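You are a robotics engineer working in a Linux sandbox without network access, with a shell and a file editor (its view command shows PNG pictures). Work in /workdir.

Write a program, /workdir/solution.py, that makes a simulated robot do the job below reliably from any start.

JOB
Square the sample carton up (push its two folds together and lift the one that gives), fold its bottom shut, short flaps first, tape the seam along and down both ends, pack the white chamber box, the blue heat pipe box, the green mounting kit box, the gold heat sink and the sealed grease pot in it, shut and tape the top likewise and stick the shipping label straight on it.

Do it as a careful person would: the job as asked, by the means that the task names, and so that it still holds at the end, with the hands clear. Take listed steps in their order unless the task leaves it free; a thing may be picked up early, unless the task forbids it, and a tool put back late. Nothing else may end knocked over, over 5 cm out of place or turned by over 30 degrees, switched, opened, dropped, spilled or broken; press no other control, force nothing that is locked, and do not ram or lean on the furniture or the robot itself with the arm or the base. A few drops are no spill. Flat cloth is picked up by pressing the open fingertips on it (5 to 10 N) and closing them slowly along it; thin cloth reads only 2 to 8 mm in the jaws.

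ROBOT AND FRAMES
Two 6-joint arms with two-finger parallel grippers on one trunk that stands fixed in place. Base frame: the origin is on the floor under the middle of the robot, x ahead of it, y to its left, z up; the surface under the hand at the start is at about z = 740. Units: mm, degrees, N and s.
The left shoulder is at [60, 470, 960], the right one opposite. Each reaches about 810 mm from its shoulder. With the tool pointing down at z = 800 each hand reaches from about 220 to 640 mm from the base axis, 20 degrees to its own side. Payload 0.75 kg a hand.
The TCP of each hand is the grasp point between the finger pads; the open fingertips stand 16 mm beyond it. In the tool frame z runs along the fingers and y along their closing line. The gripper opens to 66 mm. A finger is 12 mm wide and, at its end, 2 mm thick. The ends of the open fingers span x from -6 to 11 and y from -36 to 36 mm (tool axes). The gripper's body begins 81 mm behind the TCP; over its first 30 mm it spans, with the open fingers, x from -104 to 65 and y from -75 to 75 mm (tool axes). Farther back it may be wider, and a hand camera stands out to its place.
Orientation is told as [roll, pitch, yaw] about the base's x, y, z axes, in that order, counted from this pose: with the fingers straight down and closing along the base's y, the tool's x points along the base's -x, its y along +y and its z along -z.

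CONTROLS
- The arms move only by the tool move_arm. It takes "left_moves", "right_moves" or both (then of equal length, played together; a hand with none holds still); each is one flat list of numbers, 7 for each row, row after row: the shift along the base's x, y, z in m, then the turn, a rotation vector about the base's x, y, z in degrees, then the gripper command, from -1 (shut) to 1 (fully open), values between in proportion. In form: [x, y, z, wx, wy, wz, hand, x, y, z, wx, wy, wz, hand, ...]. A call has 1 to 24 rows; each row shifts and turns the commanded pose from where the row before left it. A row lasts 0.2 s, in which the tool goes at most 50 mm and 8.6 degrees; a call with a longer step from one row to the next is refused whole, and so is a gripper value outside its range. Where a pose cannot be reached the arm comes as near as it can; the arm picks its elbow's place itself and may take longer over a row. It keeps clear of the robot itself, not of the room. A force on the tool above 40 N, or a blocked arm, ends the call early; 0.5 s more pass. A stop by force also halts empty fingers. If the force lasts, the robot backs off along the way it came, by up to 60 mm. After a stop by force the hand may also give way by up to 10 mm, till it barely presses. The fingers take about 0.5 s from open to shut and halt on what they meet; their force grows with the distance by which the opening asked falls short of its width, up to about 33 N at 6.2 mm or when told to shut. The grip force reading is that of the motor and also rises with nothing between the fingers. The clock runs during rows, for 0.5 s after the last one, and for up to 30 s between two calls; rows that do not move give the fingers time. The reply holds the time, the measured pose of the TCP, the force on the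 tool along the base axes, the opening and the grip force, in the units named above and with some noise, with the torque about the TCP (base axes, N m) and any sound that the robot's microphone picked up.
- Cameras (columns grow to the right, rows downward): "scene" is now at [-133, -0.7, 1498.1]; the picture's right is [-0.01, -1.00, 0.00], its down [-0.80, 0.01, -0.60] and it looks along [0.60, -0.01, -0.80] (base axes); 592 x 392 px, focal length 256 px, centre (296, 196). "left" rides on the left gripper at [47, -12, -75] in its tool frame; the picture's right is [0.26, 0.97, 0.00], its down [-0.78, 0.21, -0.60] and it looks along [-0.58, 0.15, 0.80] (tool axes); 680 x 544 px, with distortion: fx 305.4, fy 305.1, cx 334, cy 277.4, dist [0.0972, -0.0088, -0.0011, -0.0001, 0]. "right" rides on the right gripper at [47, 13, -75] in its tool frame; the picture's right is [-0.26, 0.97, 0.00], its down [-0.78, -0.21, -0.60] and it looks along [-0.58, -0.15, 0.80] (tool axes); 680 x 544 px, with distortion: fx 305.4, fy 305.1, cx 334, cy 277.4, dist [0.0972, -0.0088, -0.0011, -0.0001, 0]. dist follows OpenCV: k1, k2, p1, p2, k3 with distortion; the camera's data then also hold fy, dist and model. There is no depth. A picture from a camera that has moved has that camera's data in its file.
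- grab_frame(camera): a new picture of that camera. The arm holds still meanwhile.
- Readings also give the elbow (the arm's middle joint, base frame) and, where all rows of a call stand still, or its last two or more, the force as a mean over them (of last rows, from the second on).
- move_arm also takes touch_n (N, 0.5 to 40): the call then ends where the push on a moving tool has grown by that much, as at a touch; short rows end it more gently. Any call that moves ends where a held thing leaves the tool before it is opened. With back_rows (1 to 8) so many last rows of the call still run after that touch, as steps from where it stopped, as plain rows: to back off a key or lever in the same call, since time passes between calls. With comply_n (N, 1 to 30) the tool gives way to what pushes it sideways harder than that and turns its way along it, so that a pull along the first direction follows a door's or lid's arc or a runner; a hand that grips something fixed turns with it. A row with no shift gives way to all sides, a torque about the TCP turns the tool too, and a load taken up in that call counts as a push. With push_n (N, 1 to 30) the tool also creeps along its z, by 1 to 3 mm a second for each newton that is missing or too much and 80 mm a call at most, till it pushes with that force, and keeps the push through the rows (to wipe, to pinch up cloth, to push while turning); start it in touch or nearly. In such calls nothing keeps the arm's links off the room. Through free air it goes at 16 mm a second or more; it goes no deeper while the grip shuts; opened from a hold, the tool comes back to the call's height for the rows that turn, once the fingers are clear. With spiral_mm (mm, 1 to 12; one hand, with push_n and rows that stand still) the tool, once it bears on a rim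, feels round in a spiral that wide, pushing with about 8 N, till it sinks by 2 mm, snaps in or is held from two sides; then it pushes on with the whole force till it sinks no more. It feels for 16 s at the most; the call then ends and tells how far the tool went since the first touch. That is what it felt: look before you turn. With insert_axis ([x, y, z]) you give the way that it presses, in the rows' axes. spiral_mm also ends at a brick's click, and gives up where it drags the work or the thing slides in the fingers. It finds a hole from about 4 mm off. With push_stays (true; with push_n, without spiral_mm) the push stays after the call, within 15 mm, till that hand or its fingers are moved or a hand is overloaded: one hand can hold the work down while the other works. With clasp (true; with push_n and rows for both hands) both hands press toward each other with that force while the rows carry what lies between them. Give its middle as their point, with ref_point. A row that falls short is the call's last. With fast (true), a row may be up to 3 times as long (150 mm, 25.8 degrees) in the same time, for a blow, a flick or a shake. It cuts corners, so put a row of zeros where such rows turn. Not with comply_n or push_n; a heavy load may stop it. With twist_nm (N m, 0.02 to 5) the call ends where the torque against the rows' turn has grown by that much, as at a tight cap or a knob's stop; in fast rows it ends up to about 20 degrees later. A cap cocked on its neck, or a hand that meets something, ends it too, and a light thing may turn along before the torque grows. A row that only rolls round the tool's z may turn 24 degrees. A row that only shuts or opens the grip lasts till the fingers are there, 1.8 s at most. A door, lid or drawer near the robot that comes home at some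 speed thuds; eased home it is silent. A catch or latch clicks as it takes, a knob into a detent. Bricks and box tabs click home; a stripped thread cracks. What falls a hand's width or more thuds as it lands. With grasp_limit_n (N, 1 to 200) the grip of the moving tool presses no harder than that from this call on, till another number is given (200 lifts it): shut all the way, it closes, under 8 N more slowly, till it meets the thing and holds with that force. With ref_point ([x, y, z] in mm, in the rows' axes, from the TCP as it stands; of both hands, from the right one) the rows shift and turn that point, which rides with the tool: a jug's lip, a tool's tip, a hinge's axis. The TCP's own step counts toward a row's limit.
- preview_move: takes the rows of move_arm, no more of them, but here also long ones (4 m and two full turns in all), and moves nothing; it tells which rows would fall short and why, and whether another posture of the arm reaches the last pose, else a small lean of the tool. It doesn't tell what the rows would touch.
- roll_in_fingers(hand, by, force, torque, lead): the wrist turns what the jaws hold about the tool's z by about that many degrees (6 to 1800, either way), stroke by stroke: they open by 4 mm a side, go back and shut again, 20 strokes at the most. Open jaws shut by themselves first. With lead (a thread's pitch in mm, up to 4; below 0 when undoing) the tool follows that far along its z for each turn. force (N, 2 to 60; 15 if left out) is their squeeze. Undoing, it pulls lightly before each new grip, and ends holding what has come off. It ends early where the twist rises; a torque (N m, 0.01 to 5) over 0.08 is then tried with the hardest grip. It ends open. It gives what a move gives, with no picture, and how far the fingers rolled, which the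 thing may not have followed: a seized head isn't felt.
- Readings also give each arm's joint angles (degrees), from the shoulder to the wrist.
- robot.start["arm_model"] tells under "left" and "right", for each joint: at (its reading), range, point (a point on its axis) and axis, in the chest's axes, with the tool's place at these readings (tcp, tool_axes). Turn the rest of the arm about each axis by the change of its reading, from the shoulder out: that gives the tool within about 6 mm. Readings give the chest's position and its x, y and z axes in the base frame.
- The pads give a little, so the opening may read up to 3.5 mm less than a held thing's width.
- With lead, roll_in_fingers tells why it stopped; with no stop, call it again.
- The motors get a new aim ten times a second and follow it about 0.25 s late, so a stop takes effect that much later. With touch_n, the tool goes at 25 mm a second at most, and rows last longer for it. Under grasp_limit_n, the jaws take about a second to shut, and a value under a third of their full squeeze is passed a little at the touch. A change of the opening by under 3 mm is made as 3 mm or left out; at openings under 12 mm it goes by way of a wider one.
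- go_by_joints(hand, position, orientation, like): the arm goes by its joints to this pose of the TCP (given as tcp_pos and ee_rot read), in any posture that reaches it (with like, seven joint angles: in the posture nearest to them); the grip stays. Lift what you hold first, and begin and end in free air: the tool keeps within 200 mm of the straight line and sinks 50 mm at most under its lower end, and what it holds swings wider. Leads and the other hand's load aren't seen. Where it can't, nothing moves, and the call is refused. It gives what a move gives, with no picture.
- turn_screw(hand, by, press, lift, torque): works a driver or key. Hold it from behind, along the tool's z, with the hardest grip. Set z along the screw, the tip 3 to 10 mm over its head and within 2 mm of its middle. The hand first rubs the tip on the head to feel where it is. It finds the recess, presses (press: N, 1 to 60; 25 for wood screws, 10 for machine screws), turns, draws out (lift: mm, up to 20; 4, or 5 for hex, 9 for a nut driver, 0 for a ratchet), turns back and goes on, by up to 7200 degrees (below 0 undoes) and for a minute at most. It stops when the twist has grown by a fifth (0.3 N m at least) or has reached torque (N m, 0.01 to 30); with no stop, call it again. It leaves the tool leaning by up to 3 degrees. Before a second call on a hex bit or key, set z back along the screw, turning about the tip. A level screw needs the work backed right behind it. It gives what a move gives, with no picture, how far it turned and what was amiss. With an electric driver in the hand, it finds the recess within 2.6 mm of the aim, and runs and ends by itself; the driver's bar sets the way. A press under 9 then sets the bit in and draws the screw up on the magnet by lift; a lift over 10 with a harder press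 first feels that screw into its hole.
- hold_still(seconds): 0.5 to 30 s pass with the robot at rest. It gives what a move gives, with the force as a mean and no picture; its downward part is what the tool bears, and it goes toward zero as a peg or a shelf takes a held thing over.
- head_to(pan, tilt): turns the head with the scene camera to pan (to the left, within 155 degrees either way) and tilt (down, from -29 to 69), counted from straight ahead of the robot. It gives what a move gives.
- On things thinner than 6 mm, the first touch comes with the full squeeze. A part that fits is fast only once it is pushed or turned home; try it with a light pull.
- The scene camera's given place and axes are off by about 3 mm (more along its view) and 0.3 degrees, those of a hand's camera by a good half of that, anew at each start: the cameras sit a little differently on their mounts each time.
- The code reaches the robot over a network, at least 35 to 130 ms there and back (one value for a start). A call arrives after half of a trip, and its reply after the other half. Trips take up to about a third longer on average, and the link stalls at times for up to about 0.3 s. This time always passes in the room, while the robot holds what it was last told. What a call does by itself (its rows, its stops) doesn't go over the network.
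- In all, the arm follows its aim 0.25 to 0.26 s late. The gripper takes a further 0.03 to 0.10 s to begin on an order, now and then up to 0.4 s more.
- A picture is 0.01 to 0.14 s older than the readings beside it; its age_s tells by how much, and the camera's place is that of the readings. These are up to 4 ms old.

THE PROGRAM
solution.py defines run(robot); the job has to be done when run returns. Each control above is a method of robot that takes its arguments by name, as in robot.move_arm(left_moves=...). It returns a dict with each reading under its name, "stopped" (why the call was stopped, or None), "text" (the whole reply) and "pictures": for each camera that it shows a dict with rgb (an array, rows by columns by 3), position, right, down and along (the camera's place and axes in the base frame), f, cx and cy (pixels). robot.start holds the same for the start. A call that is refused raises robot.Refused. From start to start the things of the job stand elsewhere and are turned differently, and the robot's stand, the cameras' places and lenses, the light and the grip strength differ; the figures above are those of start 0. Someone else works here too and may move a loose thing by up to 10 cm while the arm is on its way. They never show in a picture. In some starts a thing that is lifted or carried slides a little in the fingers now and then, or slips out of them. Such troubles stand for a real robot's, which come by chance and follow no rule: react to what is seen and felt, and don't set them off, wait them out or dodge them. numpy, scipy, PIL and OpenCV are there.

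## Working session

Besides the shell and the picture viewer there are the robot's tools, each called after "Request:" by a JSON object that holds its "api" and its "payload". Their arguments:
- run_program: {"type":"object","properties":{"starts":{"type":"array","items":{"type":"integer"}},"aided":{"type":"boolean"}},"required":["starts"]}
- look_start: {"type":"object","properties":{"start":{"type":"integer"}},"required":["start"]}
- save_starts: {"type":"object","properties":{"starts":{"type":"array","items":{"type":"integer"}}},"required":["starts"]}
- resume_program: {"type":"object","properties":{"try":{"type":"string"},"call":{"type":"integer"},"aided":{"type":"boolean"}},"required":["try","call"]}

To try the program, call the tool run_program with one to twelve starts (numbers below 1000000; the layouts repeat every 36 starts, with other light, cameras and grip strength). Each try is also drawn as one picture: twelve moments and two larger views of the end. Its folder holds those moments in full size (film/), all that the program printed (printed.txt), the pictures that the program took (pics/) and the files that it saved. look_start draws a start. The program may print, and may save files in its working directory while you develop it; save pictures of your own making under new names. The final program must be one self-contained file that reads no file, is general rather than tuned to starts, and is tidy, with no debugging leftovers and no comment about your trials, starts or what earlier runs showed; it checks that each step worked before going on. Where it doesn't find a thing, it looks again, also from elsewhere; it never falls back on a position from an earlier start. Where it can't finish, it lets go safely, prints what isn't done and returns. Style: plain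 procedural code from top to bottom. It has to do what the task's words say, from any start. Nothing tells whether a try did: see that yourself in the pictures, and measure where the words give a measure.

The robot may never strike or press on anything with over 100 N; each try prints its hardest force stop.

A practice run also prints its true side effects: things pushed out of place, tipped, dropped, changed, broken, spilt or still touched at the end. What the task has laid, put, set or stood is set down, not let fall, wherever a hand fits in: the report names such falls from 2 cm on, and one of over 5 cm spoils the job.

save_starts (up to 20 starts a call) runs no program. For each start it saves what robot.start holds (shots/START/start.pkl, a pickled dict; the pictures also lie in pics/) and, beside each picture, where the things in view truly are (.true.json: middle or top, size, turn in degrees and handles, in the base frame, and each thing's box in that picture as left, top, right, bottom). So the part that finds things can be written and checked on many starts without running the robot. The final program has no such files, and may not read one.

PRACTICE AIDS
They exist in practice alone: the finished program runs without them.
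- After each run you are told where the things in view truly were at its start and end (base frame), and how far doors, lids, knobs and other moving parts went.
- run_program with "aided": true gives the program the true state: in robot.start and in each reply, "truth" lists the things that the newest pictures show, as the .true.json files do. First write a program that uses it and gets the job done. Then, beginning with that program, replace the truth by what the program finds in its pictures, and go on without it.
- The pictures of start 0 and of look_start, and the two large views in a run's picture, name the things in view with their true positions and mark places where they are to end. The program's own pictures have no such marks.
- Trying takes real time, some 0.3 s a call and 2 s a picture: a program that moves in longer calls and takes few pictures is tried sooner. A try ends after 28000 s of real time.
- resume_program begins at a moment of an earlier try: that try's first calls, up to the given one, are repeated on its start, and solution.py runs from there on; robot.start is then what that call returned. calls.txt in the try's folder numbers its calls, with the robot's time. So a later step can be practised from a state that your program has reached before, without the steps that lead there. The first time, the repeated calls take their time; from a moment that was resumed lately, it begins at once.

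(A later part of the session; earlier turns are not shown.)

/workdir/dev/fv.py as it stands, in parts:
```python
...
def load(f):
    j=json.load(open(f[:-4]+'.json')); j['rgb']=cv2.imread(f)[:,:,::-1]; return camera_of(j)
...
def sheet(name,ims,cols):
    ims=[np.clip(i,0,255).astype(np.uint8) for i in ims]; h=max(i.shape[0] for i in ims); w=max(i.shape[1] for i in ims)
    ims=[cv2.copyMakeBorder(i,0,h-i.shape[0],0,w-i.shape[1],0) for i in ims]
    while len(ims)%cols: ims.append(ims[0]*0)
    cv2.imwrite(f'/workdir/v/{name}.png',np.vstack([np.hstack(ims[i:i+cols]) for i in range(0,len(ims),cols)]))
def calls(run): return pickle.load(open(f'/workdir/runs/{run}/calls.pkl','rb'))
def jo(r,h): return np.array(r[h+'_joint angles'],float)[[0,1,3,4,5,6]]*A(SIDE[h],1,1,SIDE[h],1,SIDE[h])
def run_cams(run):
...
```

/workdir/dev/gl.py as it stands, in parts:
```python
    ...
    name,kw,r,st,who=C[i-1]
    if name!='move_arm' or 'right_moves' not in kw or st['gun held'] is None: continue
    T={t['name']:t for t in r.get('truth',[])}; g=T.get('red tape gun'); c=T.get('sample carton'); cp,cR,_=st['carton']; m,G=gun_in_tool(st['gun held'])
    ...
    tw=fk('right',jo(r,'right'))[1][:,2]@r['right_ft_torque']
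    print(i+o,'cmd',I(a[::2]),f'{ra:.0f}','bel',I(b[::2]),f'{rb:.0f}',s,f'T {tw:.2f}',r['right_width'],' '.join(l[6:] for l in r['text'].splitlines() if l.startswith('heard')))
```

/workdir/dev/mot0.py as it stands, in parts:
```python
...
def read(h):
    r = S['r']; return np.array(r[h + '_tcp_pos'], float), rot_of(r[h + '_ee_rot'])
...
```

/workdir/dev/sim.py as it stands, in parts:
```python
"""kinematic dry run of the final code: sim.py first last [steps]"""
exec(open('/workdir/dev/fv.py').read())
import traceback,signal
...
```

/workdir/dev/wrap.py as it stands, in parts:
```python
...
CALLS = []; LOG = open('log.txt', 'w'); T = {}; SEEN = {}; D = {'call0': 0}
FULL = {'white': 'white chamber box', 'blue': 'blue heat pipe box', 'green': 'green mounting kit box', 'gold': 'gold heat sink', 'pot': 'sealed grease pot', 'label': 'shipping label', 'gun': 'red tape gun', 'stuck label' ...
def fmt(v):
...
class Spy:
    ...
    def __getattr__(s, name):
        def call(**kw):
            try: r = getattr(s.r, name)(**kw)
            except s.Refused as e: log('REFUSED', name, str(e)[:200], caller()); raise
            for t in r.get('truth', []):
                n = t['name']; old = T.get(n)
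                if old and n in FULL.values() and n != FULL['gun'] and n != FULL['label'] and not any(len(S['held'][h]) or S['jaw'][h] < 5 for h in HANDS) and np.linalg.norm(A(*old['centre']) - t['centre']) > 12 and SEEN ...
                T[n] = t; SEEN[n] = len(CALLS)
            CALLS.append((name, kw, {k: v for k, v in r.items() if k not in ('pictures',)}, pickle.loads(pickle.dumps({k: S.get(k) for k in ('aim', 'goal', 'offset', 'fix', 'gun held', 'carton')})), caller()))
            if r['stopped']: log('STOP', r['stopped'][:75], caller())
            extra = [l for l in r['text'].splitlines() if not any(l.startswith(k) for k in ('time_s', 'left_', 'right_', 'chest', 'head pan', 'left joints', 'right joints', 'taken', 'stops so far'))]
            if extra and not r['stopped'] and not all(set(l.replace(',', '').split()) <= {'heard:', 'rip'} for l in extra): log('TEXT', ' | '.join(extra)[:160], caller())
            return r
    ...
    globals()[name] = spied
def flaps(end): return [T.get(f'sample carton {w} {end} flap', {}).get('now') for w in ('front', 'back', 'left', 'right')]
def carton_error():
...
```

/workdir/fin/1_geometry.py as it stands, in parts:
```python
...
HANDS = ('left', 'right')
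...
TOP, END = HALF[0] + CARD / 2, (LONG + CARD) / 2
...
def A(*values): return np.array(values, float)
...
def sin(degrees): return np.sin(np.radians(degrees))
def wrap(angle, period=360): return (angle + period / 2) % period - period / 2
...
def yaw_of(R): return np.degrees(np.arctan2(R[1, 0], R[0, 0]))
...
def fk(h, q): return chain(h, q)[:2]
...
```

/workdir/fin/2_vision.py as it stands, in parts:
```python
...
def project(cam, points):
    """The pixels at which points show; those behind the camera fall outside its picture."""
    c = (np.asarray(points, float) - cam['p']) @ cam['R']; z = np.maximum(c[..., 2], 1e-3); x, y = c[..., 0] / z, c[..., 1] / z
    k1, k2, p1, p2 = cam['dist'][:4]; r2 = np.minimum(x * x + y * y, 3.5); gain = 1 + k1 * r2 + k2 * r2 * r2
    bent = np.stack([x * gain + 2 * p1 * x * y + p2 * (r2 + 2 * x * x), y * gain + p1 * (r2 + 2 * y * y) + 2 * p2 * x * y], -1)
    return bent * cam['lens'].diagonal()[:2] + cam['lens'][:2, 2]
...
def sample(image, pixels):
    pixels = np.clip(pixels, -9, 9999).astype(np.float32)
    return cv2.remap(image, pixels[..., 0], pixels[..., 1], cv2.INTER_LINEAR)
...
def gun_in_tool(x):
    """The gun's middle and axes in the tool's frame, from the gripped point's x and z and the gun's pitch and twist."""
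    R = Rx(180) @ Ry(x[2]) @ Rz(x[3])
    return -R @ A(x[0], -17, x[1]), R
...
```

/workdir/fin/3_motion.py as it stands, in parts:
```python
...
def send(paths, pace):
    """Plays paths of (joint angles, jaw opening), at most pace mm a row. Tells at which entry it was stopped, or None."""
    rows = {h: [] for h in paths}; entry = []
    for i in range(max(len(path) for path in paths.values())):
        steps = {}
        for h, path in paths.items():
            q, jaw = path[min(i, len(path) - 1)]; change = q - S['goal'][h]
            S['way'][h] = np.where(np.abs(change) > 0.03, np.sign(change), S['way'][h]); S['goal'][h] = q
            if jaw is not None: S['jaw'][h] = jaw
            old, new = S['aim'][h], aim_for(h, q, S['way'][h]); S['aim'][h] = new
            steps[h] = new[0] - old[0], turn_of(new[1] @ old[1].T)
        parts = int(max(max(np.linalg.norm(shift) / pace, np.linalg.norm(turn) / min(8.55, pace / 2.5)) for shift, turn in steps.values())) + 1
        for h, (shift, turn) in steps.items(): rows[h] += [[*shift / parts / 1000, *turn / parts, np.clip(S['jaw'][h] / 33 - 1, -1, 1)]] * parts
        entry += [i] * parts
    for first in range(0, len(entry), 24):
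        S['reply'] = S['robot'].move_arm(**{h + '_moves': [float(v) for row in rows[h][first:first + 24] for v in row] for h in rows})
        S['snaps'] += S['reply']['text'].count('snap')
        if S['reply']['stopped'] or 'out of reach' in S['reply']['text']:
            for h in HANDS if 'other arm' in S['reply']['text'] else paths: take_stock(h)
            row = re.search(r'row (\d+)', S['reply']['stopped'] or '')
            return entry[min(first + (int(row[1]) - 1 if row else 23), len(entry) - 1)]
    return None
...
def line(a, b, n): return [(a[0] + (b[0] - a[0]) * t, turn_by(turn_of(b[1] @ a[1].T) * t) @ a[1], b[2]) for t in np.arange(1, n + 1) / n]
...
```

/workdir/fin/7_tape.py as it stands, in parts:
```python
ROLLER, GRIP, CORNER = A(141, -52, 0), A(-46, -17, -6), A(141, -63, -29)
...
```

```bash
cd /workdir && cat > dev/t7.py <<'E'
exec(open('/workdir/dev/fv.py').read())
def I(v): return str(np.round(v).astype(int).tolist()).replace(',','')
first=True
for run in sorted(glob.glob('/workdir/runs/030_*'),key=lambda s:int(s.split('t')[-1])):
    C=calls(run.split('/')[-1]); line=[]
    for i,(name,kw,r,st,who) in enumerate(C):
        if name!='move_arm' or 'right_moves' not in kw or st['gun held'] is None or 'roll' not in who: continue
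        T={t['name']:t for t in r.get('truth',[])}; g=T.get('red tape gun'); c=T.get('sample carton')
        if not g or not c: continue
        if first: print(g,c); first=False
        cp,cR,_=st['carton']; m,G=gun_in_tool(st['gun held'])
        p,R=fk('right',jo(r,'right')+st['offset']['right']); bel=cR.T@(p+R@m-cp); br=cR.T@(p+R@(m+G@ROLLER)-cp); bh=cR.T@(p+R@(m+G@A(-94,-17,0))-cp)
        tc=cR.T@(A(*g['centre'])-cp); th=cR.T@(A(*g['handles'][0])-cp); tr=tc[1]+1.5*(tc[1]-th[1])
        cc=min((A(*c['centre'])+k*86*cR[:,1] for k in (-1,1)),key=lambda v:np.linalg.norm(v-cp)); cs=(cR.T@(cc-cp))[1]+br[0]*sin(wrap(c['yaw']-yaw_of(cR),180))
        line.append((who.split('<')[-2 if who.count('<')>1 else 0][:4] if 0 else who,i+1,br[0],br[1],tr,tc[1],cs))
    out=[]
    for k,(who,i,x,b,tr,tc,cs) in enumerate(line):
        nxt=line[k+1] if k+1<len(line) else None
        if x>150 and nxt and nxt[2]<150: out.append('\n %d FAR b%.0f r%.0f g%.0f c%.0f'%(i,b,tr,tc,cs))
        elif 70<x<92 and 'up_far' in who: out.append('| TOP b%.0f r%.0f g%.0f c%.0f'%(b,tr,tc,cs))
        elif who.startswith('roll<along') and nxt and not nxt[0].startswith('roll<along'): out.append('| END b%.0f r%.0f g%.0f c%.0f'%(b,tr,tc,cs))
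        elif 'along' in who and nxt and 'down' in nxt[0]: out.append('| OFF b%.0f r%.0f g%.0f c%.0f'%(b,tr,tc,cs))
        elif who.startswith('roll<down') and not line[k-1][0].startswith('roll<down'): out.append('| WALL b%.0f r%.0f g%.0f c%.0f'%(b,tr,tc,cs))
    if out: print(run[-8:],*out)
E
python3 dev/t7.py
```

```text
{'name': 'red tape gun', 'centre': [601.0, -156.0, 971.0], 'size': [307.0, 125.0, 58.0], 'yaw': 157.0, 'tilt': 91, 'foot_top_z': [805.0, 1137.0], 'handles': [[614.0, -163.0, 1065.0]]} {'name': 'sample carton', 'centre': [316.0, -129.0, 876.0], 'size': [240.0, 101.0, 4.0], 'yaw': -24.0, 'tilt': 90, 'foot_top_z': [826.0, 927.0]}
0_start0 
 165 FAR b-2 r6 g4 c-1 | TOP b-1 r12 g2 c-0 | END b1 r15 g8 c-3 | OFF b-2 r19 g10 c-3 | WALL b-4 r-5 g0 c-3 
 216 FAR b-3 r3 g2 c-4 | TOP b1 r9 g2 c-3 | END b1 r9 g6 c-6 | OFF b-2 r1 g4 c-6 | WALL b-3 r-25 g-6 c-5
0_start3 
 152 FAR b-3 r9 g7 c-0 | TOP b0 r14 g4 c0 | END b0 r10 g3 c-4 | OFF b-2 r5 g2 c-4 | WALL b-3 r-19 g-7 c-4 
 288 FAR b-4 r2 g3 c-1 | TOP b1 r9 g2 c-1 | END b2 r10 g3 c-0 | OFF b-3 r5 g1 c-0 | WALL b-2 r-17 g-8 c-0
0_start4 
 162 FAR b-3 r7 g4 c-0 | TOP b2 r10 g4 c-0 | END b1 r8 g6 c-5 | OFF b-0 r3 g5 c-5 | WALL b-4 r-14 g-3 c-5 
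 322 FAR b-5 r5 g3 c1 | TOP b1 r12 g3 c1 | END b2 r9 g5 c-0 | OFF b-4 r5 g3 c-0 | WALL b-2 r-4 g-2 c-1
0_start5 
 159 FAR b-3 r5 g4 c-3 | TOP b0 r6 g1 c-3 | END b1 r-2 g-1 c-8 | OFF b-0 r-5 g-2 c-7 | WALL b-2 r-26 g-10 c-8 
 297 FAR b-4 r1 g2 c-0 | TOP b1 r-4 g-2 c-1 | END b1 r-11 g-5 c-2 | OFF b-3 r-13 g-6 c-2 | WALL b-4 r-31 g-15 c-3 
 352 FAR b-4 r2 g4 c-4 | TOP b2 r9 g2 c-3 | END b1 r2 g-0 c-3 | OFF b1 r2 g-1 c-3 | WALL b-4 r-13 g-8 c-4
0_start6 
 152 FAR b-2 r19 g11 c-1 | TOP b-1 r27 g8 c-1 | END b-1 r25 g9 c-1 | OFF b-3 r22 g9 c-0 | WALL b-5 r-1 g-0 c-1 
 206 FAR b-2 r8 g7 c-5 | TOP b-1 r11 g2 c-4
0_start8 
 179 FAR b-3 r1 g1 c-0 | TOP b2 r24 g4 c0 | END b-0 r22 g5 c-7 | OFF b-1 r20 g4 c-7 | WALL b-4 r6 g-2 c-7 
 234 FAR b-2 r1 g2 c-1 | TOP b-0 r8 g-1 c-0 | END b0 r-2 g-2 c-2 | OFF b-3 r-10 g-4 c-2 | WALL b-5 r-18 g-9 c-2
_start15 
 184 FAR b-3 r7 g9 c4 | TOP b1 r11 g6 c4 | END b0 r2 g0 c-2 | OFF b-3 r-4 g-2 c-1 | WALL b-3 r-21 g-8 c-1 
 324 FAR b-3 r10 g10 c7 | TOP b2 r14 g7 c5 | END b1 r9 g3 c1 | OFF b-3 r5 g1 c1 | WALL b-1 r-3 g-3 c1 
 377 FAR b-5 r8 g9 c3
_start22 
 173 FAR b-3 r5 g4 c1 | TOP b2 r13 g4 c-0 | END b1 r0 g1 c-9 | OFF b-1 r1 g1 c-9 | WALL b-3 r-4 g-4 c-8 
 313 FAR b-7 r-5 g-2 c-1 | TOP b5 r8 g4 c-1 | END b3 r4 g3 c-3 | OFF b-1 r-2 g1 c-4 | WALL b-0 r-4 g-2 c-4 
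 367 FAR b-5 r1 g2 c-2 | TOP b3 r16 g6 c-2 | END b3 r10 g4 c-4 | OFF b-1 r-4 g0 c-5 | WALL b-2 r-10 g-4 c-4
```

```bash
cd /workdir && python3 - <<'E'
import re
s=open('dev/gl.py').read()
s=s.replace("""s=f"true {I(cR.T@(A(*g['centre'])-cc)+Gt@ROLLER-A(0,0,TOP))} {rise:.0f} c{I((cR.T@(cc-cp))[:2])}\"""","""s=f"true {I(cR.T@(A(*g['centre'])-cc)+Gt@ROLLER-A(0,1.5*u[1],TOP))} {rise:.0f} piv {-np.degrees(u[1]/94):.0f} y{wrap(g['yaw']-yaw_of(cR),180):.0f} t{g['tilt']} c{I((cR.T@(cc-cp))[:2])}\"""")
s=s.replace("'cmd',I(a[::2])","'cmd',I(a)").replace("'bel',I(b[::2])","'bel',I(b)")
open('dev/gl.py','w').write(s)
E
python3 dev/gl.py 030_start8 177 201; python3 dev/gl.py 030_start5 295 319; python3 - <<'E'
import json
for t in json.load(open('/workdir/shots/0/pics/000_scene.true.json'))['things']:
    if 'gun' in t['name']: print(t)
E
grep -n "def gun_in_tool" -A22 fin/2_vision.py
```

```text
178 cmd [166 0 -20] 110 bel [165 -2 -29] 110 true [170 5 -27] 110 piv 0 y3 t91 c[2 -1] T -0.08 22.0 
179 cmd [166 0 -68] 110 bel [163 -3 -75] 110 true [168 2 -74] 110 piv -0 y3 t91 c[2 -1] T 0.01 22.0 
180 cmd [94 0 -8] 110 bel [110 -5 -12] 107 true [134 16 -21] 101 piv 5 y-27 t95 c[2 -1] T -0.74 23.2  rip
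181 cmd [94 0 4] 110 bel [110 -4 0] 107 true [134 17 -10] 101 piv 5 y-28 t96 c[2 -1] T -0.70 23.2  rip
182 cmd [94 0 8] 110 bel [109 -4 4] 108 true [134 17 -6] 101 piv 5 y-28 t96 c[2 -1] T -0.74 23.2 
183 cmd [94 0 12] 110 bel [108 -3 9] 108 true [133 20 1] 101 piv 6 y-29 t96 c[2 -1] T -0.55 23.2 
184 cmd [94 0 16] 110 bel [101 -2 19] 109 true [126 19 9] 102 piv 6 y-27 t96 c[1 0] T -0.18 23.2 
185 cmd [85 0 -6] 92 bel [84 2 14] 93 true [88 25 14] 93 piv 8 y-76 t98 c[1 0] T 0.19 21.7 
189 cmd [-122 0 -20] 32 bel [-8 3 5] 58 true [5 31 12] 54 piv 8 y14 t96 c[2 -6] T -0.72 22.4  snap
190 cmd [-122 0 -20] 32 bel [-115 0 -8] 30 true [-103 28 10] 24 piv 7 y7 t92 c[2 -6] T -0.56 22.8 
191 cmd [-127 0 -20] 32 bel [-119 1 -8] 30 true [-106 29 10] 24 piv 7 y7 t92 c[2 -6] T -0.60 22.8 
192 cmd [-131 0 -20] 32 bel [-124 1 -7] 30 true [-111 27 9] 24 piv 7 y7 t92 c[2 -6] T -0.53 22.8 
193 cmd [-135 0 -20] 32 bel [-128 0 -8] 30 true [-116 28 9] 24 piv 7 y7 t92 c[2 -6] T -0.50 22.8 
194 cmd [-139 0 -20] 32 bel [-132 1 -7] 30 true [-119 27 10] 24 piv 7 y7 t92 c[2 -6] T -0.55 22.8 
195 cmd [-143 0 -20] 32 bel [-142 1 -10] 31 true [-130 30 5] 26 piv 8 y8 t92 c[2 -6] T -0.14 22.4 
196 cmd [-147 0 -20] 32 bel [-146 -1 -19] 33 true [-147 26 -20] 33 piv 7 y8 t93 c[2 -6] T 0.22 21.7 
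197 cmd [-137 0 -14] 30 bel [-137 -2 -16] 31 true [-138 25 -18] 32 piv 6 y7 t92 c[2 -6] T 0.56 21.7 
198 cmd [-110 0 -23] 30 bel [-117 -4 -28] 32 true [-138 12 -48] 41 piv 3 y4 t94 c[2 -6] T 0.83 23.6 
199 cmd [-112 0 -26] 36 bel [-116 -3 -28] 37 true [-137 11 -47] 46 piv 3 y4 t94 c[2 -6] T 0.57 23.9  rip
200 cmd [-112 0 -27] 42 bel [-115 -5 -29] 43 true [-138 11 -45] 52 piv 3 y5 t94 c[2 -6] T 0.63 23.9  snap
201 cmd [-179 0 30] 50 bel [-178 -4 28] 51 true [-202 10 15] 59 piv 2 y5 t94 c[2 -6] T 0.21 23.9 
296 cmd [166 0 -20] 110 bel [162 -2 -27] 110 true [158 1 -26] 110 piv -0 y5 t91 c[5 -1] T -0.12 21.6 
297 cmd [166 0 -68] 110 bel [160 -4 -78] 110 true [155 2 -76] 111 piv -1 y7 t90 c[5 -1] T -0.02 21.6 
298 cmd [94 0 -8] 110 bel [115 -6 -12] 107 true [129 2 -21] 100 piv 1 y-1 t91 c[5 -1] T -0.81 23.0  rip, snap, rip
299 cmd [94 0 4] 110 bel [115 -6 -2] 107 true [132 1 -12] 100 piv 0 y-1 t91 c[5 -1] T -0.79 23.0  rip
300 cmd [94 0 8] 110 bel [115 -6 2] 107 true [132 1 -8] 100 piv 0 y-1 t91 c[5 -1] T -0.81 23.0 
301 cmd [94 0 12] 110 bel [110 -3 15] 108 true [125 6 5] 101 piv 2 y-4 t91 c[5 -1] T -0.50 23.0  rip
302 cmd [94 0 16] 110 bel [109 -3 16] 108 true [125 5 6] 101 piv 1 y-4 t91 c[5 -1] T -0.46 23.0 
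303 cmd [94 0 20] 110 bel [96 -1 24] 110 true [91 8 23] 110 piv 1 y-3 t92 c[5 -1] T 0.00 21.6 
304 cmd [85 0 -6] 92 bel [87 1 10] 93 true [74 -3 13] 95 piv -1 y16 t89 c[5 -1] T 0.22 21.8  rip, rip
308 cmd [-122 0 -20] 32 bel [11 4 11] 63 true [5 -5 11] 62 piv -1 y-2 t89 c[5 -1] T -0.61 21.7  rip, rip, rip
309 cmd [-122 0 -20] 32 bel [-99 3 1] 32 true [-99 -10 10] 27 piv -3 y-3 t88 c[5 -1] T -0.71 22.3  rip, rip, rip, rip
310 cmd [-122 0 -20] 32 bel [-111 1 0] 30 true [-112 -9 11] 25 piv -2 y-3 t88 c[5 -1] T -0.71 22.4  rip
311 cmd [-127 0 -20] 32 bel [-115 1 -1] 29 true [-117 -9 9] 25 piv -2 y-3 t88 c[5 -1] T -0.81 22.4 
312 cmd [-131 0 -20] 32 bel [-120 1 -1] 29 true [-119 -8 10] 24 piv -2 y-3 t88 c[5 -1] T -0.81 22.4 
313 cmd [-135 0 -20] 32 bel [-124 1 -1] 30 true [-124 -9 10] 24 piv -2 y-3 t88 c[5 -1] T -0.73 22.4 
314 cmd [-139 0 -20] 32 bel [-138 -3 -19] 33 true [-149 -12 -22] 33 piv -3 y-4 t87 c[5 -1] T 0.21 21.6 
315 cmd [-129 0 -14] 30 bel [-129 -4 -17] 31 true [-141 -12 -20] 32 piv -2 y-4 t86 c[5 -1] T 0.54 21.7 
316 cmd [-125 0 -12] 30 bel [-128 -4 -16] 32 true [-141 -13 -21] 33 piv -2 y-4 t86 c[5 -1] T 0.69 21.7 
317 cmd [-98 0 -21] 30 bel [-109 -4 -24] 32 true [-142 -29 -47] 41 piv -7 y-9 t87 c[5 -2] T 0.88 23.5 
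318 cmd [-100 0 -24] 36 bel [-108 -5 -30] 38 true [-142 -30 -50] 47 piv -7 y-10 t86 c[5 -2] T 0.83 23.5  snap
319 cmd [-167 0 30] 50 bel [-163 -4 30] 51 true [-176 11 23] 52 piv 3 y4 t91 c[5 -2] T 0.27 21.7 
202:def gun_in_tool(x):
203-    """The gun's middle and axes in the tool's frame, from the gripped point's x and z and the gun's pitch and twist."""
204-    R = Rx(180) @ Ry(x[2]) @ Rz(x[3])
205-    return -R @ A(x[0], -17, x[1]), R
206-def find_held_gun(cam, guess):
207-    """Fits gun_in_tool so that handle and roll fill their red and orange in the hand's picture. Also tells the mean miss."""
208-    r, g, b = cv2.GaussianBlur(cam['rgb'], (0, 0), 1.5).transpose(2, 0, 1); rows, columns = np.indices(r.shape)
209-    tail = (rows > 350) & (columns > 290) & (columns < 450); head = (rows < 340) & (columns < 400)
210-    def patch(mask):
211-        if not mask.any(): return mask
212-        _, labels, stats, _ = cv2.connectedComponentsWithStats(cv2.morphologyEx((mask & (r > 0.55 * np.median(r[mask]))).astype(np.uint8), cv2.MORPH_OPEN, np.ones((9, 9))))
213-        return labels == 1 + np.append(stats[1:, cv2.CC_STAT_AREA], 0).argmax()
214-    def border(mask, beside): return mask & (cv2.dilate(beside.astype(np.uint8), np.ones((7, 7))) > 0) & (rows % 3 == 0) & (columns % 3 == 0)
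215-    red, orange = patch(tail & (r > 2.2 * np.maximum(g, b) + 12)), patch(head & (r > 3 * b + 15) & (g > 0.42 * r))
216-    groups = (border(red, ~red), border(orange, ~orange), border(~red & (rows > 400), red) | border(~orange & (rows > 170), orange))
217-    if min(mask.sum() for mask in groups) < 10: return A(*guess), 99.0
218-    eye, axes = cam['mount']; depths = np.geomspace(25, 260, 110)[:, None, None]
219-    samples = [eye + depths * rays(dict(cam, R=axes), np.argwhere(mask)[:, ::-1]) for mask in groups]
220-    def gaps(points, x):
221-        middle, R = gun_in_tool(x); p = (points - middle) @ R
222-        handle = box_gap(p, [(A(-89.5, -17, 0), np.eye(3), A(60.5, 6.5, 12))]) - 4
223-        roll = np.maximum(np.hypot(p[..., 0] - 33, p[..., 1] - 8) - 54, np.abs(p[..., 2] - 1) - 24)
224-        return handle.min(0), roll.min(0)
```

```bash
cd /workdir && cat > dev/t8.py <<'E'
exec(open('/workdir/dev/fv.py').read())
cams=run_cams('030_start3'); C=calls('030_start3')
who=[c[4] for c in C if c[0]=='grab_frame']
ims=[]
for cam,w in zip(cams,who):
    if 'gun' in w: ims.append(cam['rgb'][:,:,::-1]); print(w,cam['file'])
sheet('a',ims[:2],2)
E
python3 dev/t8.py; ls runs/030_start3 runs/030_start3/film
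```

```text
look<close_look<take_gun /workdir/runs/030_start3/pics/170_right.png
look<measure_gun<take_gun /workdir/runs/030_start3/pics/176_right.png
look<close_look<take_gun /workdir/runs/030_start3/pics/317_right.png
look<measure_gun<take_gun /workdir/runs/030_start3/pics/322_right.png
runs/030_start3:
calls.pkl
calls.txt
ck_clear_table.pkl
ck_fold_long.pkl
ck_fold_out.pkl
ck_fold_short.pkl
ck_pack.pkl
ck_place_flat.pkl
ck_shut_top.pkl
ck_square_up.pkl
ck_stand_up.pkl
ck_steer.pkl
ck_stick_label.pkl
ck_survey.pkl
ck_tape_bottom.pkl
ck_tape_top.pkl
ck_turn_over.pkl
film
film.png
log.txt
pics
printed.txt
solution.py

runs/030_start3/film:
00_0s.png
01_43s.png
02_93s.png
03_143s.png
04_191s.png
05_266s.png
06_374s.png
07_424s.png
08_527s.png
09_607s.png
10_677s.png
11_759s.png
```

View /workdir/v/a.png

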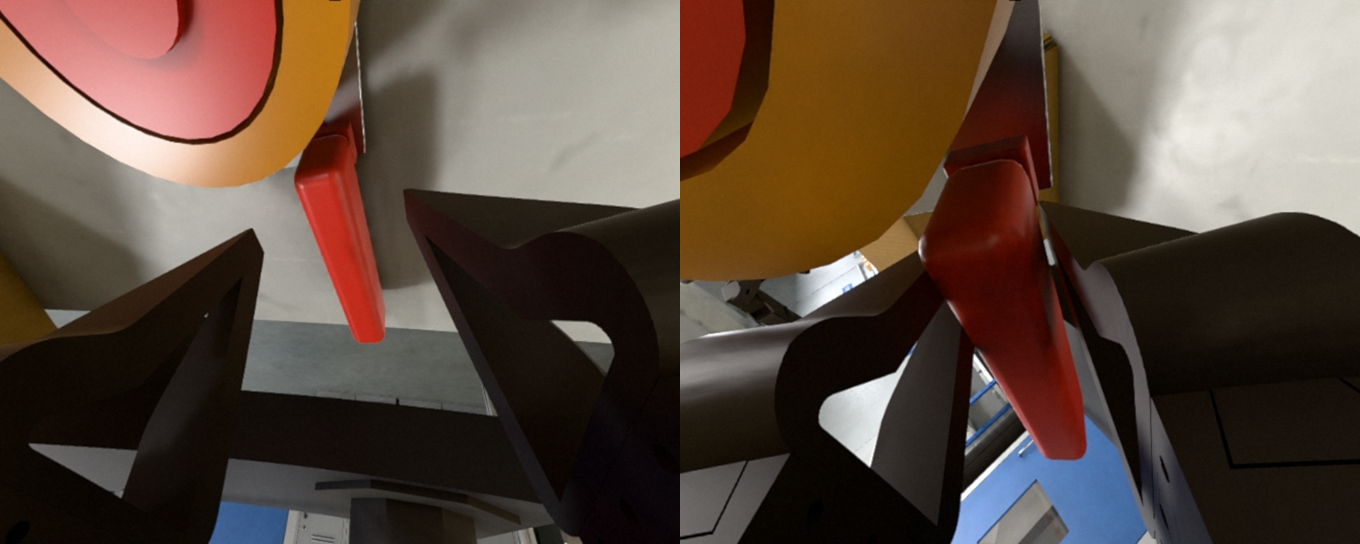

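```bash
cd /workdir && cat > dev/t8.py <<'E'
exec(open('/workdir/dev/fv.py').read())
ims=[]
for run,n in (('8',0),('8',1),('0',0),('15',0),('5',1),('5',2),('4',1),('22',1)):
    cams=run_cams('030_start'+run); C=calls('030_start'+run)
    who=[c[4] for c in C if c[0]=='grab_frame']
    sel=[cam for cam,w in zip(cams,who) if w.startswith('look<tape_gaps')][n]
    p,R,_=sel['state']['carton']; u=project(sel,p+R@A(-20,0,30)).astype(int)
    ims.append(cv2.resize(sel['rgb'][u[1]-60:u[1]+60,u[0]-55:u[0]+55,::-1],None,fx=3.5,fy=3.5,interpolation=cv2.INTER_CUBIC))
sheet('a',ims,4)
E
python3 dev/t8.py
```

```text
(no output)
```

View /workdir/v/a.png

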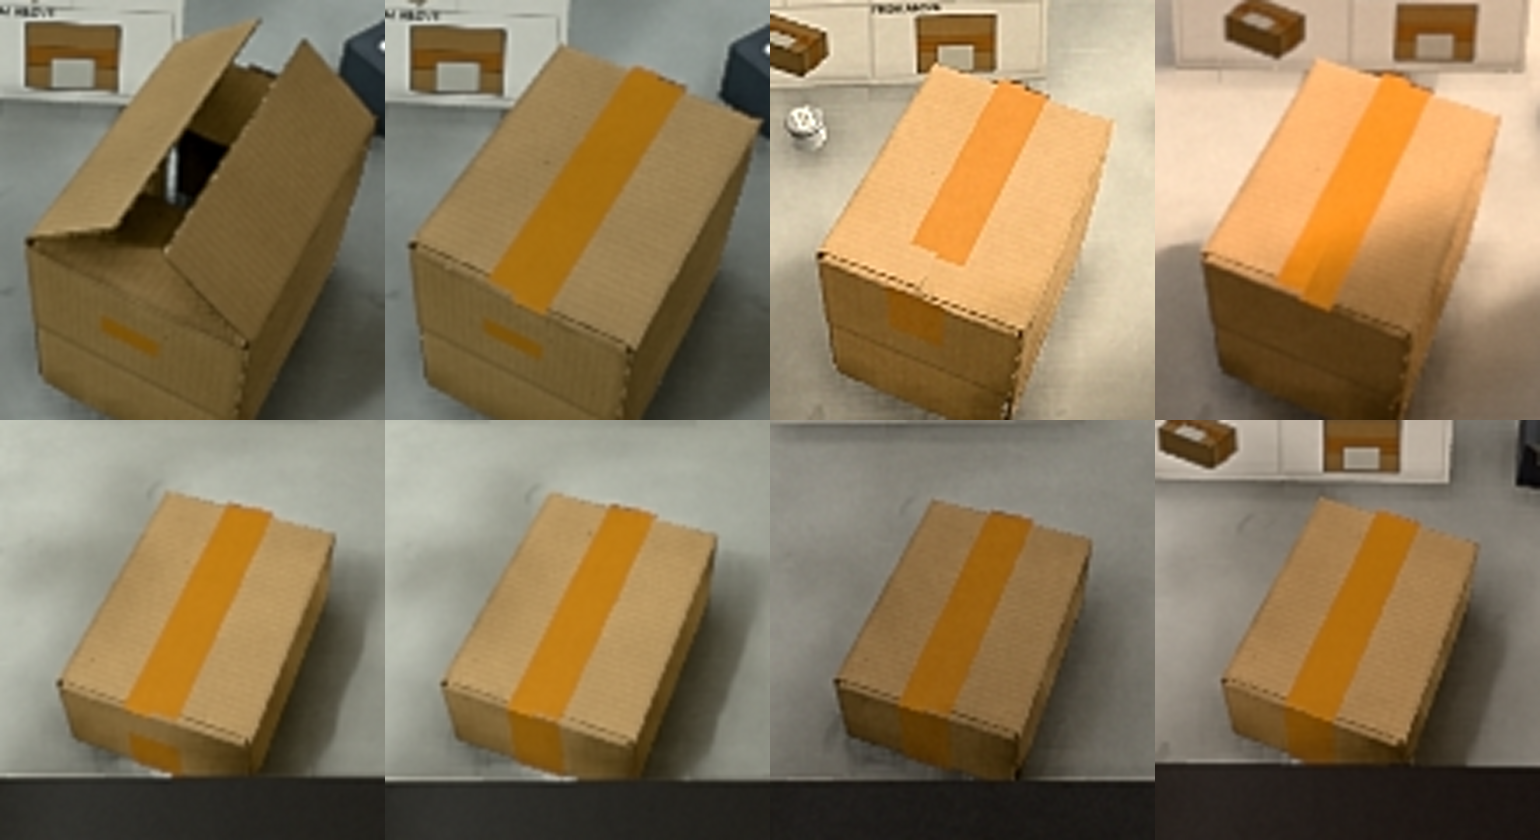

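```bash
cd /workdir && cat > dev/t8.py <<'E'
exec(open('/workdir/dev/fv.py').read())
ims=[]
for run in sys.argv[1:]:
    cams=run_cams(run); C=calls(run)
    who=[c[4] for c in C if c[0]=='grab_frame']
    for i,(cam,w) in enumerate(zip(cams,who)):
        if not w.startswith('look<tape_gaps'): continue
        p,R,_=cam['state']['carton']; row=[]
        for c,x in ((cams[i+1],END+2),(cam,-END-2)):
            Z,Y=np.meshgrid(np.arange(5,-110,-0.5),np.arange(-40,40,0.5),indexing='ij'); P=np.stack([0*Y+x,Y,Z+TOP],-1)@R.T+p
            im=sample(c['rgb'],project(c,P))[:,:,::-1]; im=im*200/np.percentile(im,95); im=np.ascontiguousarray(im)
            for z in (0,25,50,75): im[10+2*z,:12]=255
            row.append(im)
        im=np.hstack(row); cv2.putText(im,run[9:]+(' top' if p[2]<800 else ' bot'),(100,220),0,0.6,(255,255,255),2); ims.append(im)
sheet('a',ims,5)
E
python3 dev/t8.py 030_start{0,3,4,5,6,8,15,22}
```

```text
(no output)
```

View /workdir/v/a.png

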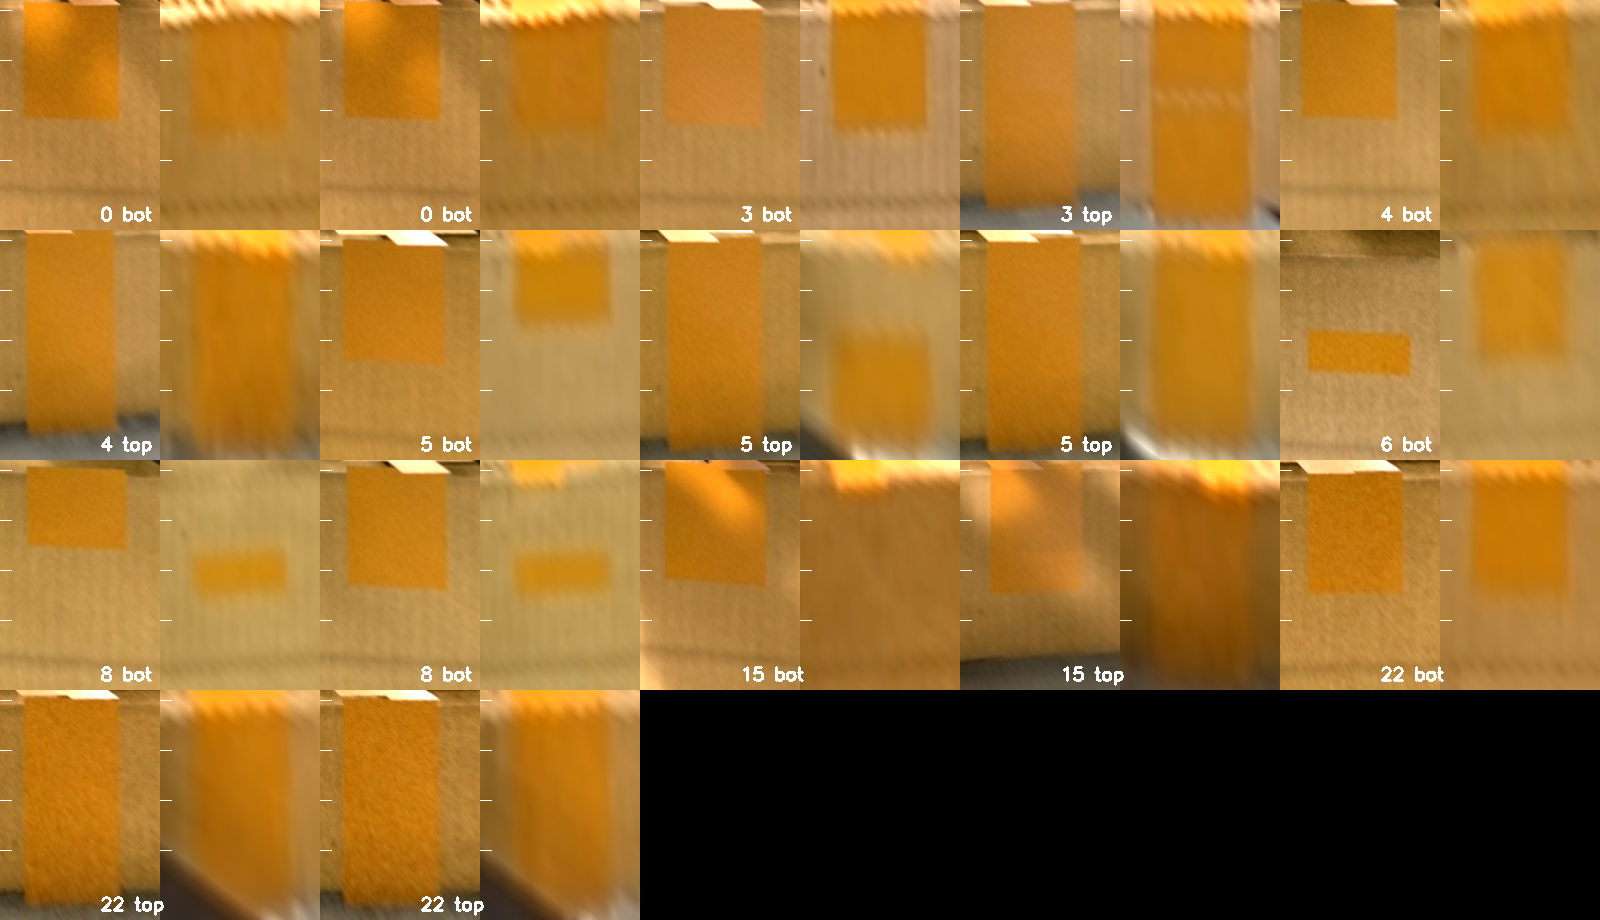

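```bash
cd /workdir
cat > dev/sl.py <<'E'
"""sl.py run pattern [call0]: carton and hands per call"""
exec(open('/workdir/dev/fv.py').read())
def I(v): return str(np.round(v).astype(int).tolist()).replace(',','')
o=int(sys.argv[3]) if len(sys.argv)>3 else 0
for i,(name,kw,r,st,who) in enumerate(calls(sys.argv[1])):
    if not re.search(sys.argv[2],who) or name=='grab_frame' or 'travel' in who: continue
    T={t['name']:t for t in r.get('truth',[])}; c=T.get('sample carton'); w=[t for n,t in T.items() if 'wall' in n]
    s=''
    for h in HANDS:
        if h+'_moves' in kw:
            p,R=fk(h,jo(r,h)+st['offset'][h]); g=fk(h,st['goal'][h])[0]; s+=f" {h[0]}{I(p+16*R[:,2])} lag{I(p-g)} F{I(r[h+'_force'])}"
    print(i+1+o,who[:9],c and I(c['centre']),c and c['yaw'],c and c['tilt'],[t.get('now') for t in w][:1],s,'STOP' if r['stopped'] else '')
E
python3 dev/sl.py 030_start3 square_up; for s in 2 9 13; do echo "# $s"; python3 dev/sl.py 030_start$s square_up | head -18; done
```

```text
96 square_up [383 71 742] -90.0 0 [2.0]  l[365 205 757] lag[-1 0 0] F[0 -1 4] r[365 -217 769] lag[-2 -1 -2] F[1 -1 4] 
97 touch<squ [383 71 742] -90.0 0 [2.0]  r[363 -218 757] lag[-5 -1 -1] F[-5 -3 5] 
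98 touch<squ [383 71 742] -90.0 0 [2.0]  r[364 -218 754] lag[-4 -1 -2] F[-3 -2 4] 
99 touch<squ [383 71 742] -90.0 0 [2.0]  r[363 -218 751] lag[-4 -2 -2] F[-4 -2 4] 
100 touch<squ [383 71 742] -90.0 0 [2.0]  r[363 -218 750] lag[-4 -1 1] F[-6 -6 12] 
101 square_up [383 71 742] -90.0 0 [2.0]  l[367 202 743] lag[1 -2 2] F[-8 7 8] r[369 -214 762] lag[2 1 2] F[-2 -1 -6] 
102 square_up [385 76 742] -89.0 0 [2.0]  l[369 197 743] lag[3 9 1] F[-14 22 14] r[376 -197 756] lag[8 -13 -3] F[-11 -22 10] 
103 square_up [385 76 742] -90.0 0 [9.5]  r[375 -195 778] lag[7 -16 -8] F[1 -18 -6] 
104 square_up [385 75 742] -89.0 0 [19.9]  r[376 -188 809] lag[9 -15 -4] F[-1 -18 -1] 
105 square_up [388 78 746] -88.0 2 [89.0]  l[371 199 749] lag[5 6 -2] F[2 6 2] r[379 -42 927] lag[11 2 23] F[-4 -9 17] 
106 square_up [387 79 742] -88.0 0 [87.2]  l[369 331 941] lag[2 -2 1] F[-1 0 -6] 
107 square_up [388 66 742] -87.0 0 [135.0]  r[375 80 874] lag[7 2 17] F[-8 -14 11] 
108 square_up [386 64 742] -87.0 0 [94.3]  r[371 -53 983] lag[3 -1 -3] F[-1 0 -5] 
# 2
130 square_up [358 -36 742] -91.0 0 [2.0]  l[331 102 756] lag[-2 2 -1] F[3 -3 4] r[332 -321 770] lag[0 -1 0] F[2 1 3] 
131 touch<squ [358 -36 742] -91.0 0 [2.0]  r[328 -322 758] lag[-3 -1 0] F[-1 -2 3] 
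132 touch<squ [358 -36 742] -91.0 0 [2.0]  r[329 -322 756] lag[-2 -2 0] F[1 -2 4] 
133 touch<squ [358 -36 742] -91.0 0 [2.0]  r[329 -322 753] lag[-2 -1 0] F[-1 -1 4] 
134 touch<squ [358 -36 742] -91.0 0 [2.0]  r[330 -321 752] lag[-1 -1 3] F[-16 -9 23] 
135 square_up [358 -36 742] -91.0 0 [2.0]  l[334 101 745] lag[1 1 4] F[-9 13 13] r[333 -317 764] lag[1 1 3] F[-1 -1 -6] 
136 square_up [360 -27 742] -91.0 0 [2.0]  l[338 95 745] lag[6 11 3] F[-12 28 17] r[334 -296 759] lag[3 -9 -3] F[-11 -20 11] 
137 square_up [361 -27 742] -91.0 0 [10.4]  r[335 -294 784] lag[4 -12 -5] F[-2 -19 -6] 
138 square_up [361 -27 742] -90.0 0 [20.5]  r[336 -287 813] lag[5 -10 -2] F[-2 -18 -1] 
139 square_up [365 -25 745] -89.0 0 [47.9]  l[340 97 747] lag[7 5 -2] F[-3 4 3] r[345 -240 892] lag[11 -91 -13] F[2 -1 3] STOP
140 square_up [367 -24 743] -89.0 1 [54.2]  l[343 99 747] lag[9 7 -2] F[-1 2 3] r[347 -230 898] lag[13 -81 -8] F[3 0 3] STOP
150 square_up [371 -21 742] -91.0 0 [8.0]  l[346 115 757] lag[-2 0 0] F[2 -3 3] r[345 -308 770] lag[-1 -2 -1] F[2 0 4] 
151 touch<squ [371 -21 742] -91.0 0 [5.3]  r[345 -307 758] lag[-1 -1 0] F[2 -1 4] 
152 touch<squ [371 -21 742] -91.0 0 [4.4]  r[345 -306 756] lag[-1 0 0] F[0 0 4] 
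153 touch<squ [371 -21 742] -91.0 0 [3.5]  r[345 -306 753] lag[-1 0 0] F[1 -3 7] 
154 touch<squ [371 -21 742] -91.0 0 [3.4]  r[345 -307 752] lag[-2 -1 3] F[-5 -7 22] 
155 square_up [371 -21 742] -91.0 0 [3.4]  l[348 115 745] lag[1 0 4] F[-11 13 13] r[341 -303 763] lag[-5 1 1] F[-1 0 -6] 
156 square_up [372 -12 742] -91.0 0 [2.2]  l[354 109 745] lag[7 11 3] F[-10 23 17] r[350 -281 759] lag[3 -8 -3] F[-8 -18 5] 
# 9
118 square_up [356 -42 742] -91.0 0 [2.0]  l[338 94 756] lag[-3 -1 -1] F[2 -2 4] r[337 -327 770] lag[0 0 -1] F[2 -1 4] 
119 touch<squ [356 -42 742] -91.0 0 [2.0]  r[335 -326 759] lag[-2 0 0] F[1 0 4] 
120 touch<squ [356 -42 742] -91.0 0 [2.0]  r[334 -326 756] lag[-2 0 0] F[0 -2 4] 
121 touch<squ [356 -42 742] -91.0 0 [2.0]  r[334 -326 753] lag[-2 0 0] F[-2 -1 4] 
122 touch<squ [356 -42 742] -91.0 0 [2.0]  r[335 -326 752] lag[-2 0 3] F[-16 -7 16] 
123 square_up [356 -42 742] -91.0 0 [2.0]  l[340 95 741] lag[0 0 0] F[-6 7 4] r[338 -322 764] lag[1 2 3] F[-1 0 -8] 
124 square_up [359 -35 742] -92.0 0 [2.0]  l[344 88 742] lag[4 10 0] F[-10 22 11] r[342 -302 760] lag[5 -9 -1] F[-10 -21 15] 
125 square_up [359 -35 742] -92.0 0 [9.5]  r[341 -298 783] lag[4 -10 -5] F[-2 -19 -7] 
126 square_up [359 -35 742] -92.0 0 [19.3]  r[341 -292 812] lag[3 -10 -4] F[-2 -16 -3] 
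127 square_up [364 -28 746] -91.0 2 [86.8]  l[347 95 747] lag[7 12 -4] F[2 7 3] r[349 -147 932] lag[9 6 26] F[-7 -10 25] 
128 square_up [363 -28 742] -90.0 0 [95.0]  l[347 223 942] lag[5 0 1] F[-2 0 -6] 
129 square_up [362 -50 742] -89.0 0 [45.0]  r[348 -28 880] lag[7 4 21] F[-8 -14 20] 
130 square_up [351 -129 775] -88.0 16 [82.9]  r[342 -161 986] lag[3 1 -2] F[0 0 -7] 
133 see_carto [372 -479 857] -103.0 53 [84.8]  
135 see_carto [371 -480 857] -103.0 53 [84.8]  
137 see_carto [371 -482 858] -103.0 53 [84.8]  
142 see_carto [369 -493 861] -105.0 57 [94.6]  
144 see_carto [369 -494 861] -105.0 57 [94.4]  
# 13
84 square_up None None None [2.0]  l[338 258 755] lag[0 0 -2] F[3 -1 4] r[334 -162 771] lag[-2 1 0] F[2 1 4] 
85 touch<squ None None None [2.0]  r[333 -164 759] lag[-2 0 0] F[0 0 4] 
86 touch<squ None None None [2.0]  r[334 -164 755] lag[-2 -1 0] F[-1 0 4] 
87 touch<squ None None None [2.0]  r[333 -164 752] lag[-2 -1 0] F[0 0 3] 
88 touch<squ None None None [2.0]  r[333 -164 750] lag[-2 -1 1] F[-4 -6 10] 
89 touch<squ None None None [2.0]  r[335 -162 751] lag[0 1 5] F[-14 -15 20] 
90 square_up None None None [2.0]  l[341 256 743] lag[3 -1 1] F[-6 3 5] r[339 -158 763] lag[3 3 4] F[-1 -1 -6] 
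91 square_up None None None [2.0]  l[342 251 740] lag[4 10 -2] F[-11 22 12] r[341 -141 752] lag[5 -10 -7] F[-7 -21 6] 
92 square_up None None None [2.0]  r[341 -139 776] lag[5 -14 -11] F[-2 -18 -7] 
93 square_up None None None [2.0]  r[342 -137 802] lag[6 -17 -12] F[4 -15 -4] 
94 square_up None None None [19.1]  l[342 262 744] lag[3 15 -7] F[0 1 1] r[363 -7 918] lag[25 -17 14] F[4 0 5] STOP
95 square_up None None None [21.4]  l[342 262 744] lag[4 15 -7] F[-2 28 -9] r[360 -7 916] lag[21 -16 12] F[2 -31 22] 
96 square_up None None None [6.6]  l[341 350 900] lag[1 -36 -41] F[-3 0 -1] STOP
```

```bash
cd /workdir && cat > dev/t9.py <<'E'
exec(open('/workdir/dev/fv.py').read())
for run,idx in (('2',(138,139,140)),('13',(93,94,95,96)),('9',(127,128,129,130)),('3',(105,106,107,108))):
    C=calls('030_start'+run)
    for i in idx:
        name,kw,r,st,who=C[i-1]; T={t['name']:t for t in r.get('truth',[])}
        print(run,i,(r['stopped'] or '')[:90],len(kw.get('right_moves',[]))//7,r['right_width'],r['right_finger_force'],[(n[14:],t['centre'],t.get('now'),t['tilt']) for n,t in T.items() if 'wall' in n])
ims=[]
for run,i0 in (('9',130),('13',96),('2',140)):
    cams=run_cams('030_start'+run); C=calls('030_start'+run); idx=[i+1 for i,c in enumerate(C) if c[0]=='grab_frame']
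    cam=[c for c,i in zip(cams,idx) if i>i0][0]; ims.append(cam['rgb'][:,:,::-1])
sheet('a',ims,3)
E
python3 dev/t9.py; ls runs/030_start{2,9,13}/film; grep -n -A8 "== square_up" runs/030_start13/log.txt | cut -c1-170
```

```text
runs/030_start13/film:
00_0s.png
01_12s.png
02_29s.png
03_44s.png
04_63s.png
05_71s.png
06_98s.png
07_118s.png
08_133s.png
09_138s.png
10_164s.png
11_181s.png

runs/030_start2/film:
00_0s.png
01_18s.png
02_43s.png
03_59s.png
04_73s.png
05_104s.png
06_138s.png
07_186s.png
08_217s.png
09_240s.png
10_290s.png
11_305s.png

runs/030_start9/film:
00_0s.png
01_23s.png
02_49s.png
03_59s.png
04_79s.png
05_111s.png
06_145s.png
07_190s.png
08_211s.png
09_245s.png
10_261s.png
11_276s.png
18:81 == square_up 136 cpu 26
19-82 carton [355 38 -91 2] [0 -1] 1 err  [-0 0 0 -0]
20-89 touch [0.1]
21-94 STOP stopped in row 11 (right hand): the force on the tool passed its limit at 4 square_up<_run_code<_run_module_as_main
22-96 STOP stopped in row 7 (right hand): the held thing left the tool; the commanded  square_up<_run_code<_run_module_as_main
23-96 TROUBLE stopped in row 7 (right hand): the held thing left the tool; the commanded pose is now the measured one @ play<track<square_up
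24-104 carton [342 141 -90 3] [0 0] 0.98 err  [0 0.4 0.4 -0]
25-104 TROUBLE the right hand cannot follow its way from [326. -67. 833.] @ reach<square_up
26-106 GAVE UPTraceback (most recent call last):
  File "/workdir/dev/t9.py", line 6, in <module>
    print(run,i,(r['stopped'] or '')[:90],len(kw.get('right_moves',[]))//7,r['right_width'],r['right_finger_force'],[(n[14:],t['centre'],t.get('now'),t['tilt']) for n,t in T.items() if 'wall' in n])
                                                                                                                                                      ~^^^^^^^^
KeyError: 'tilt'
```

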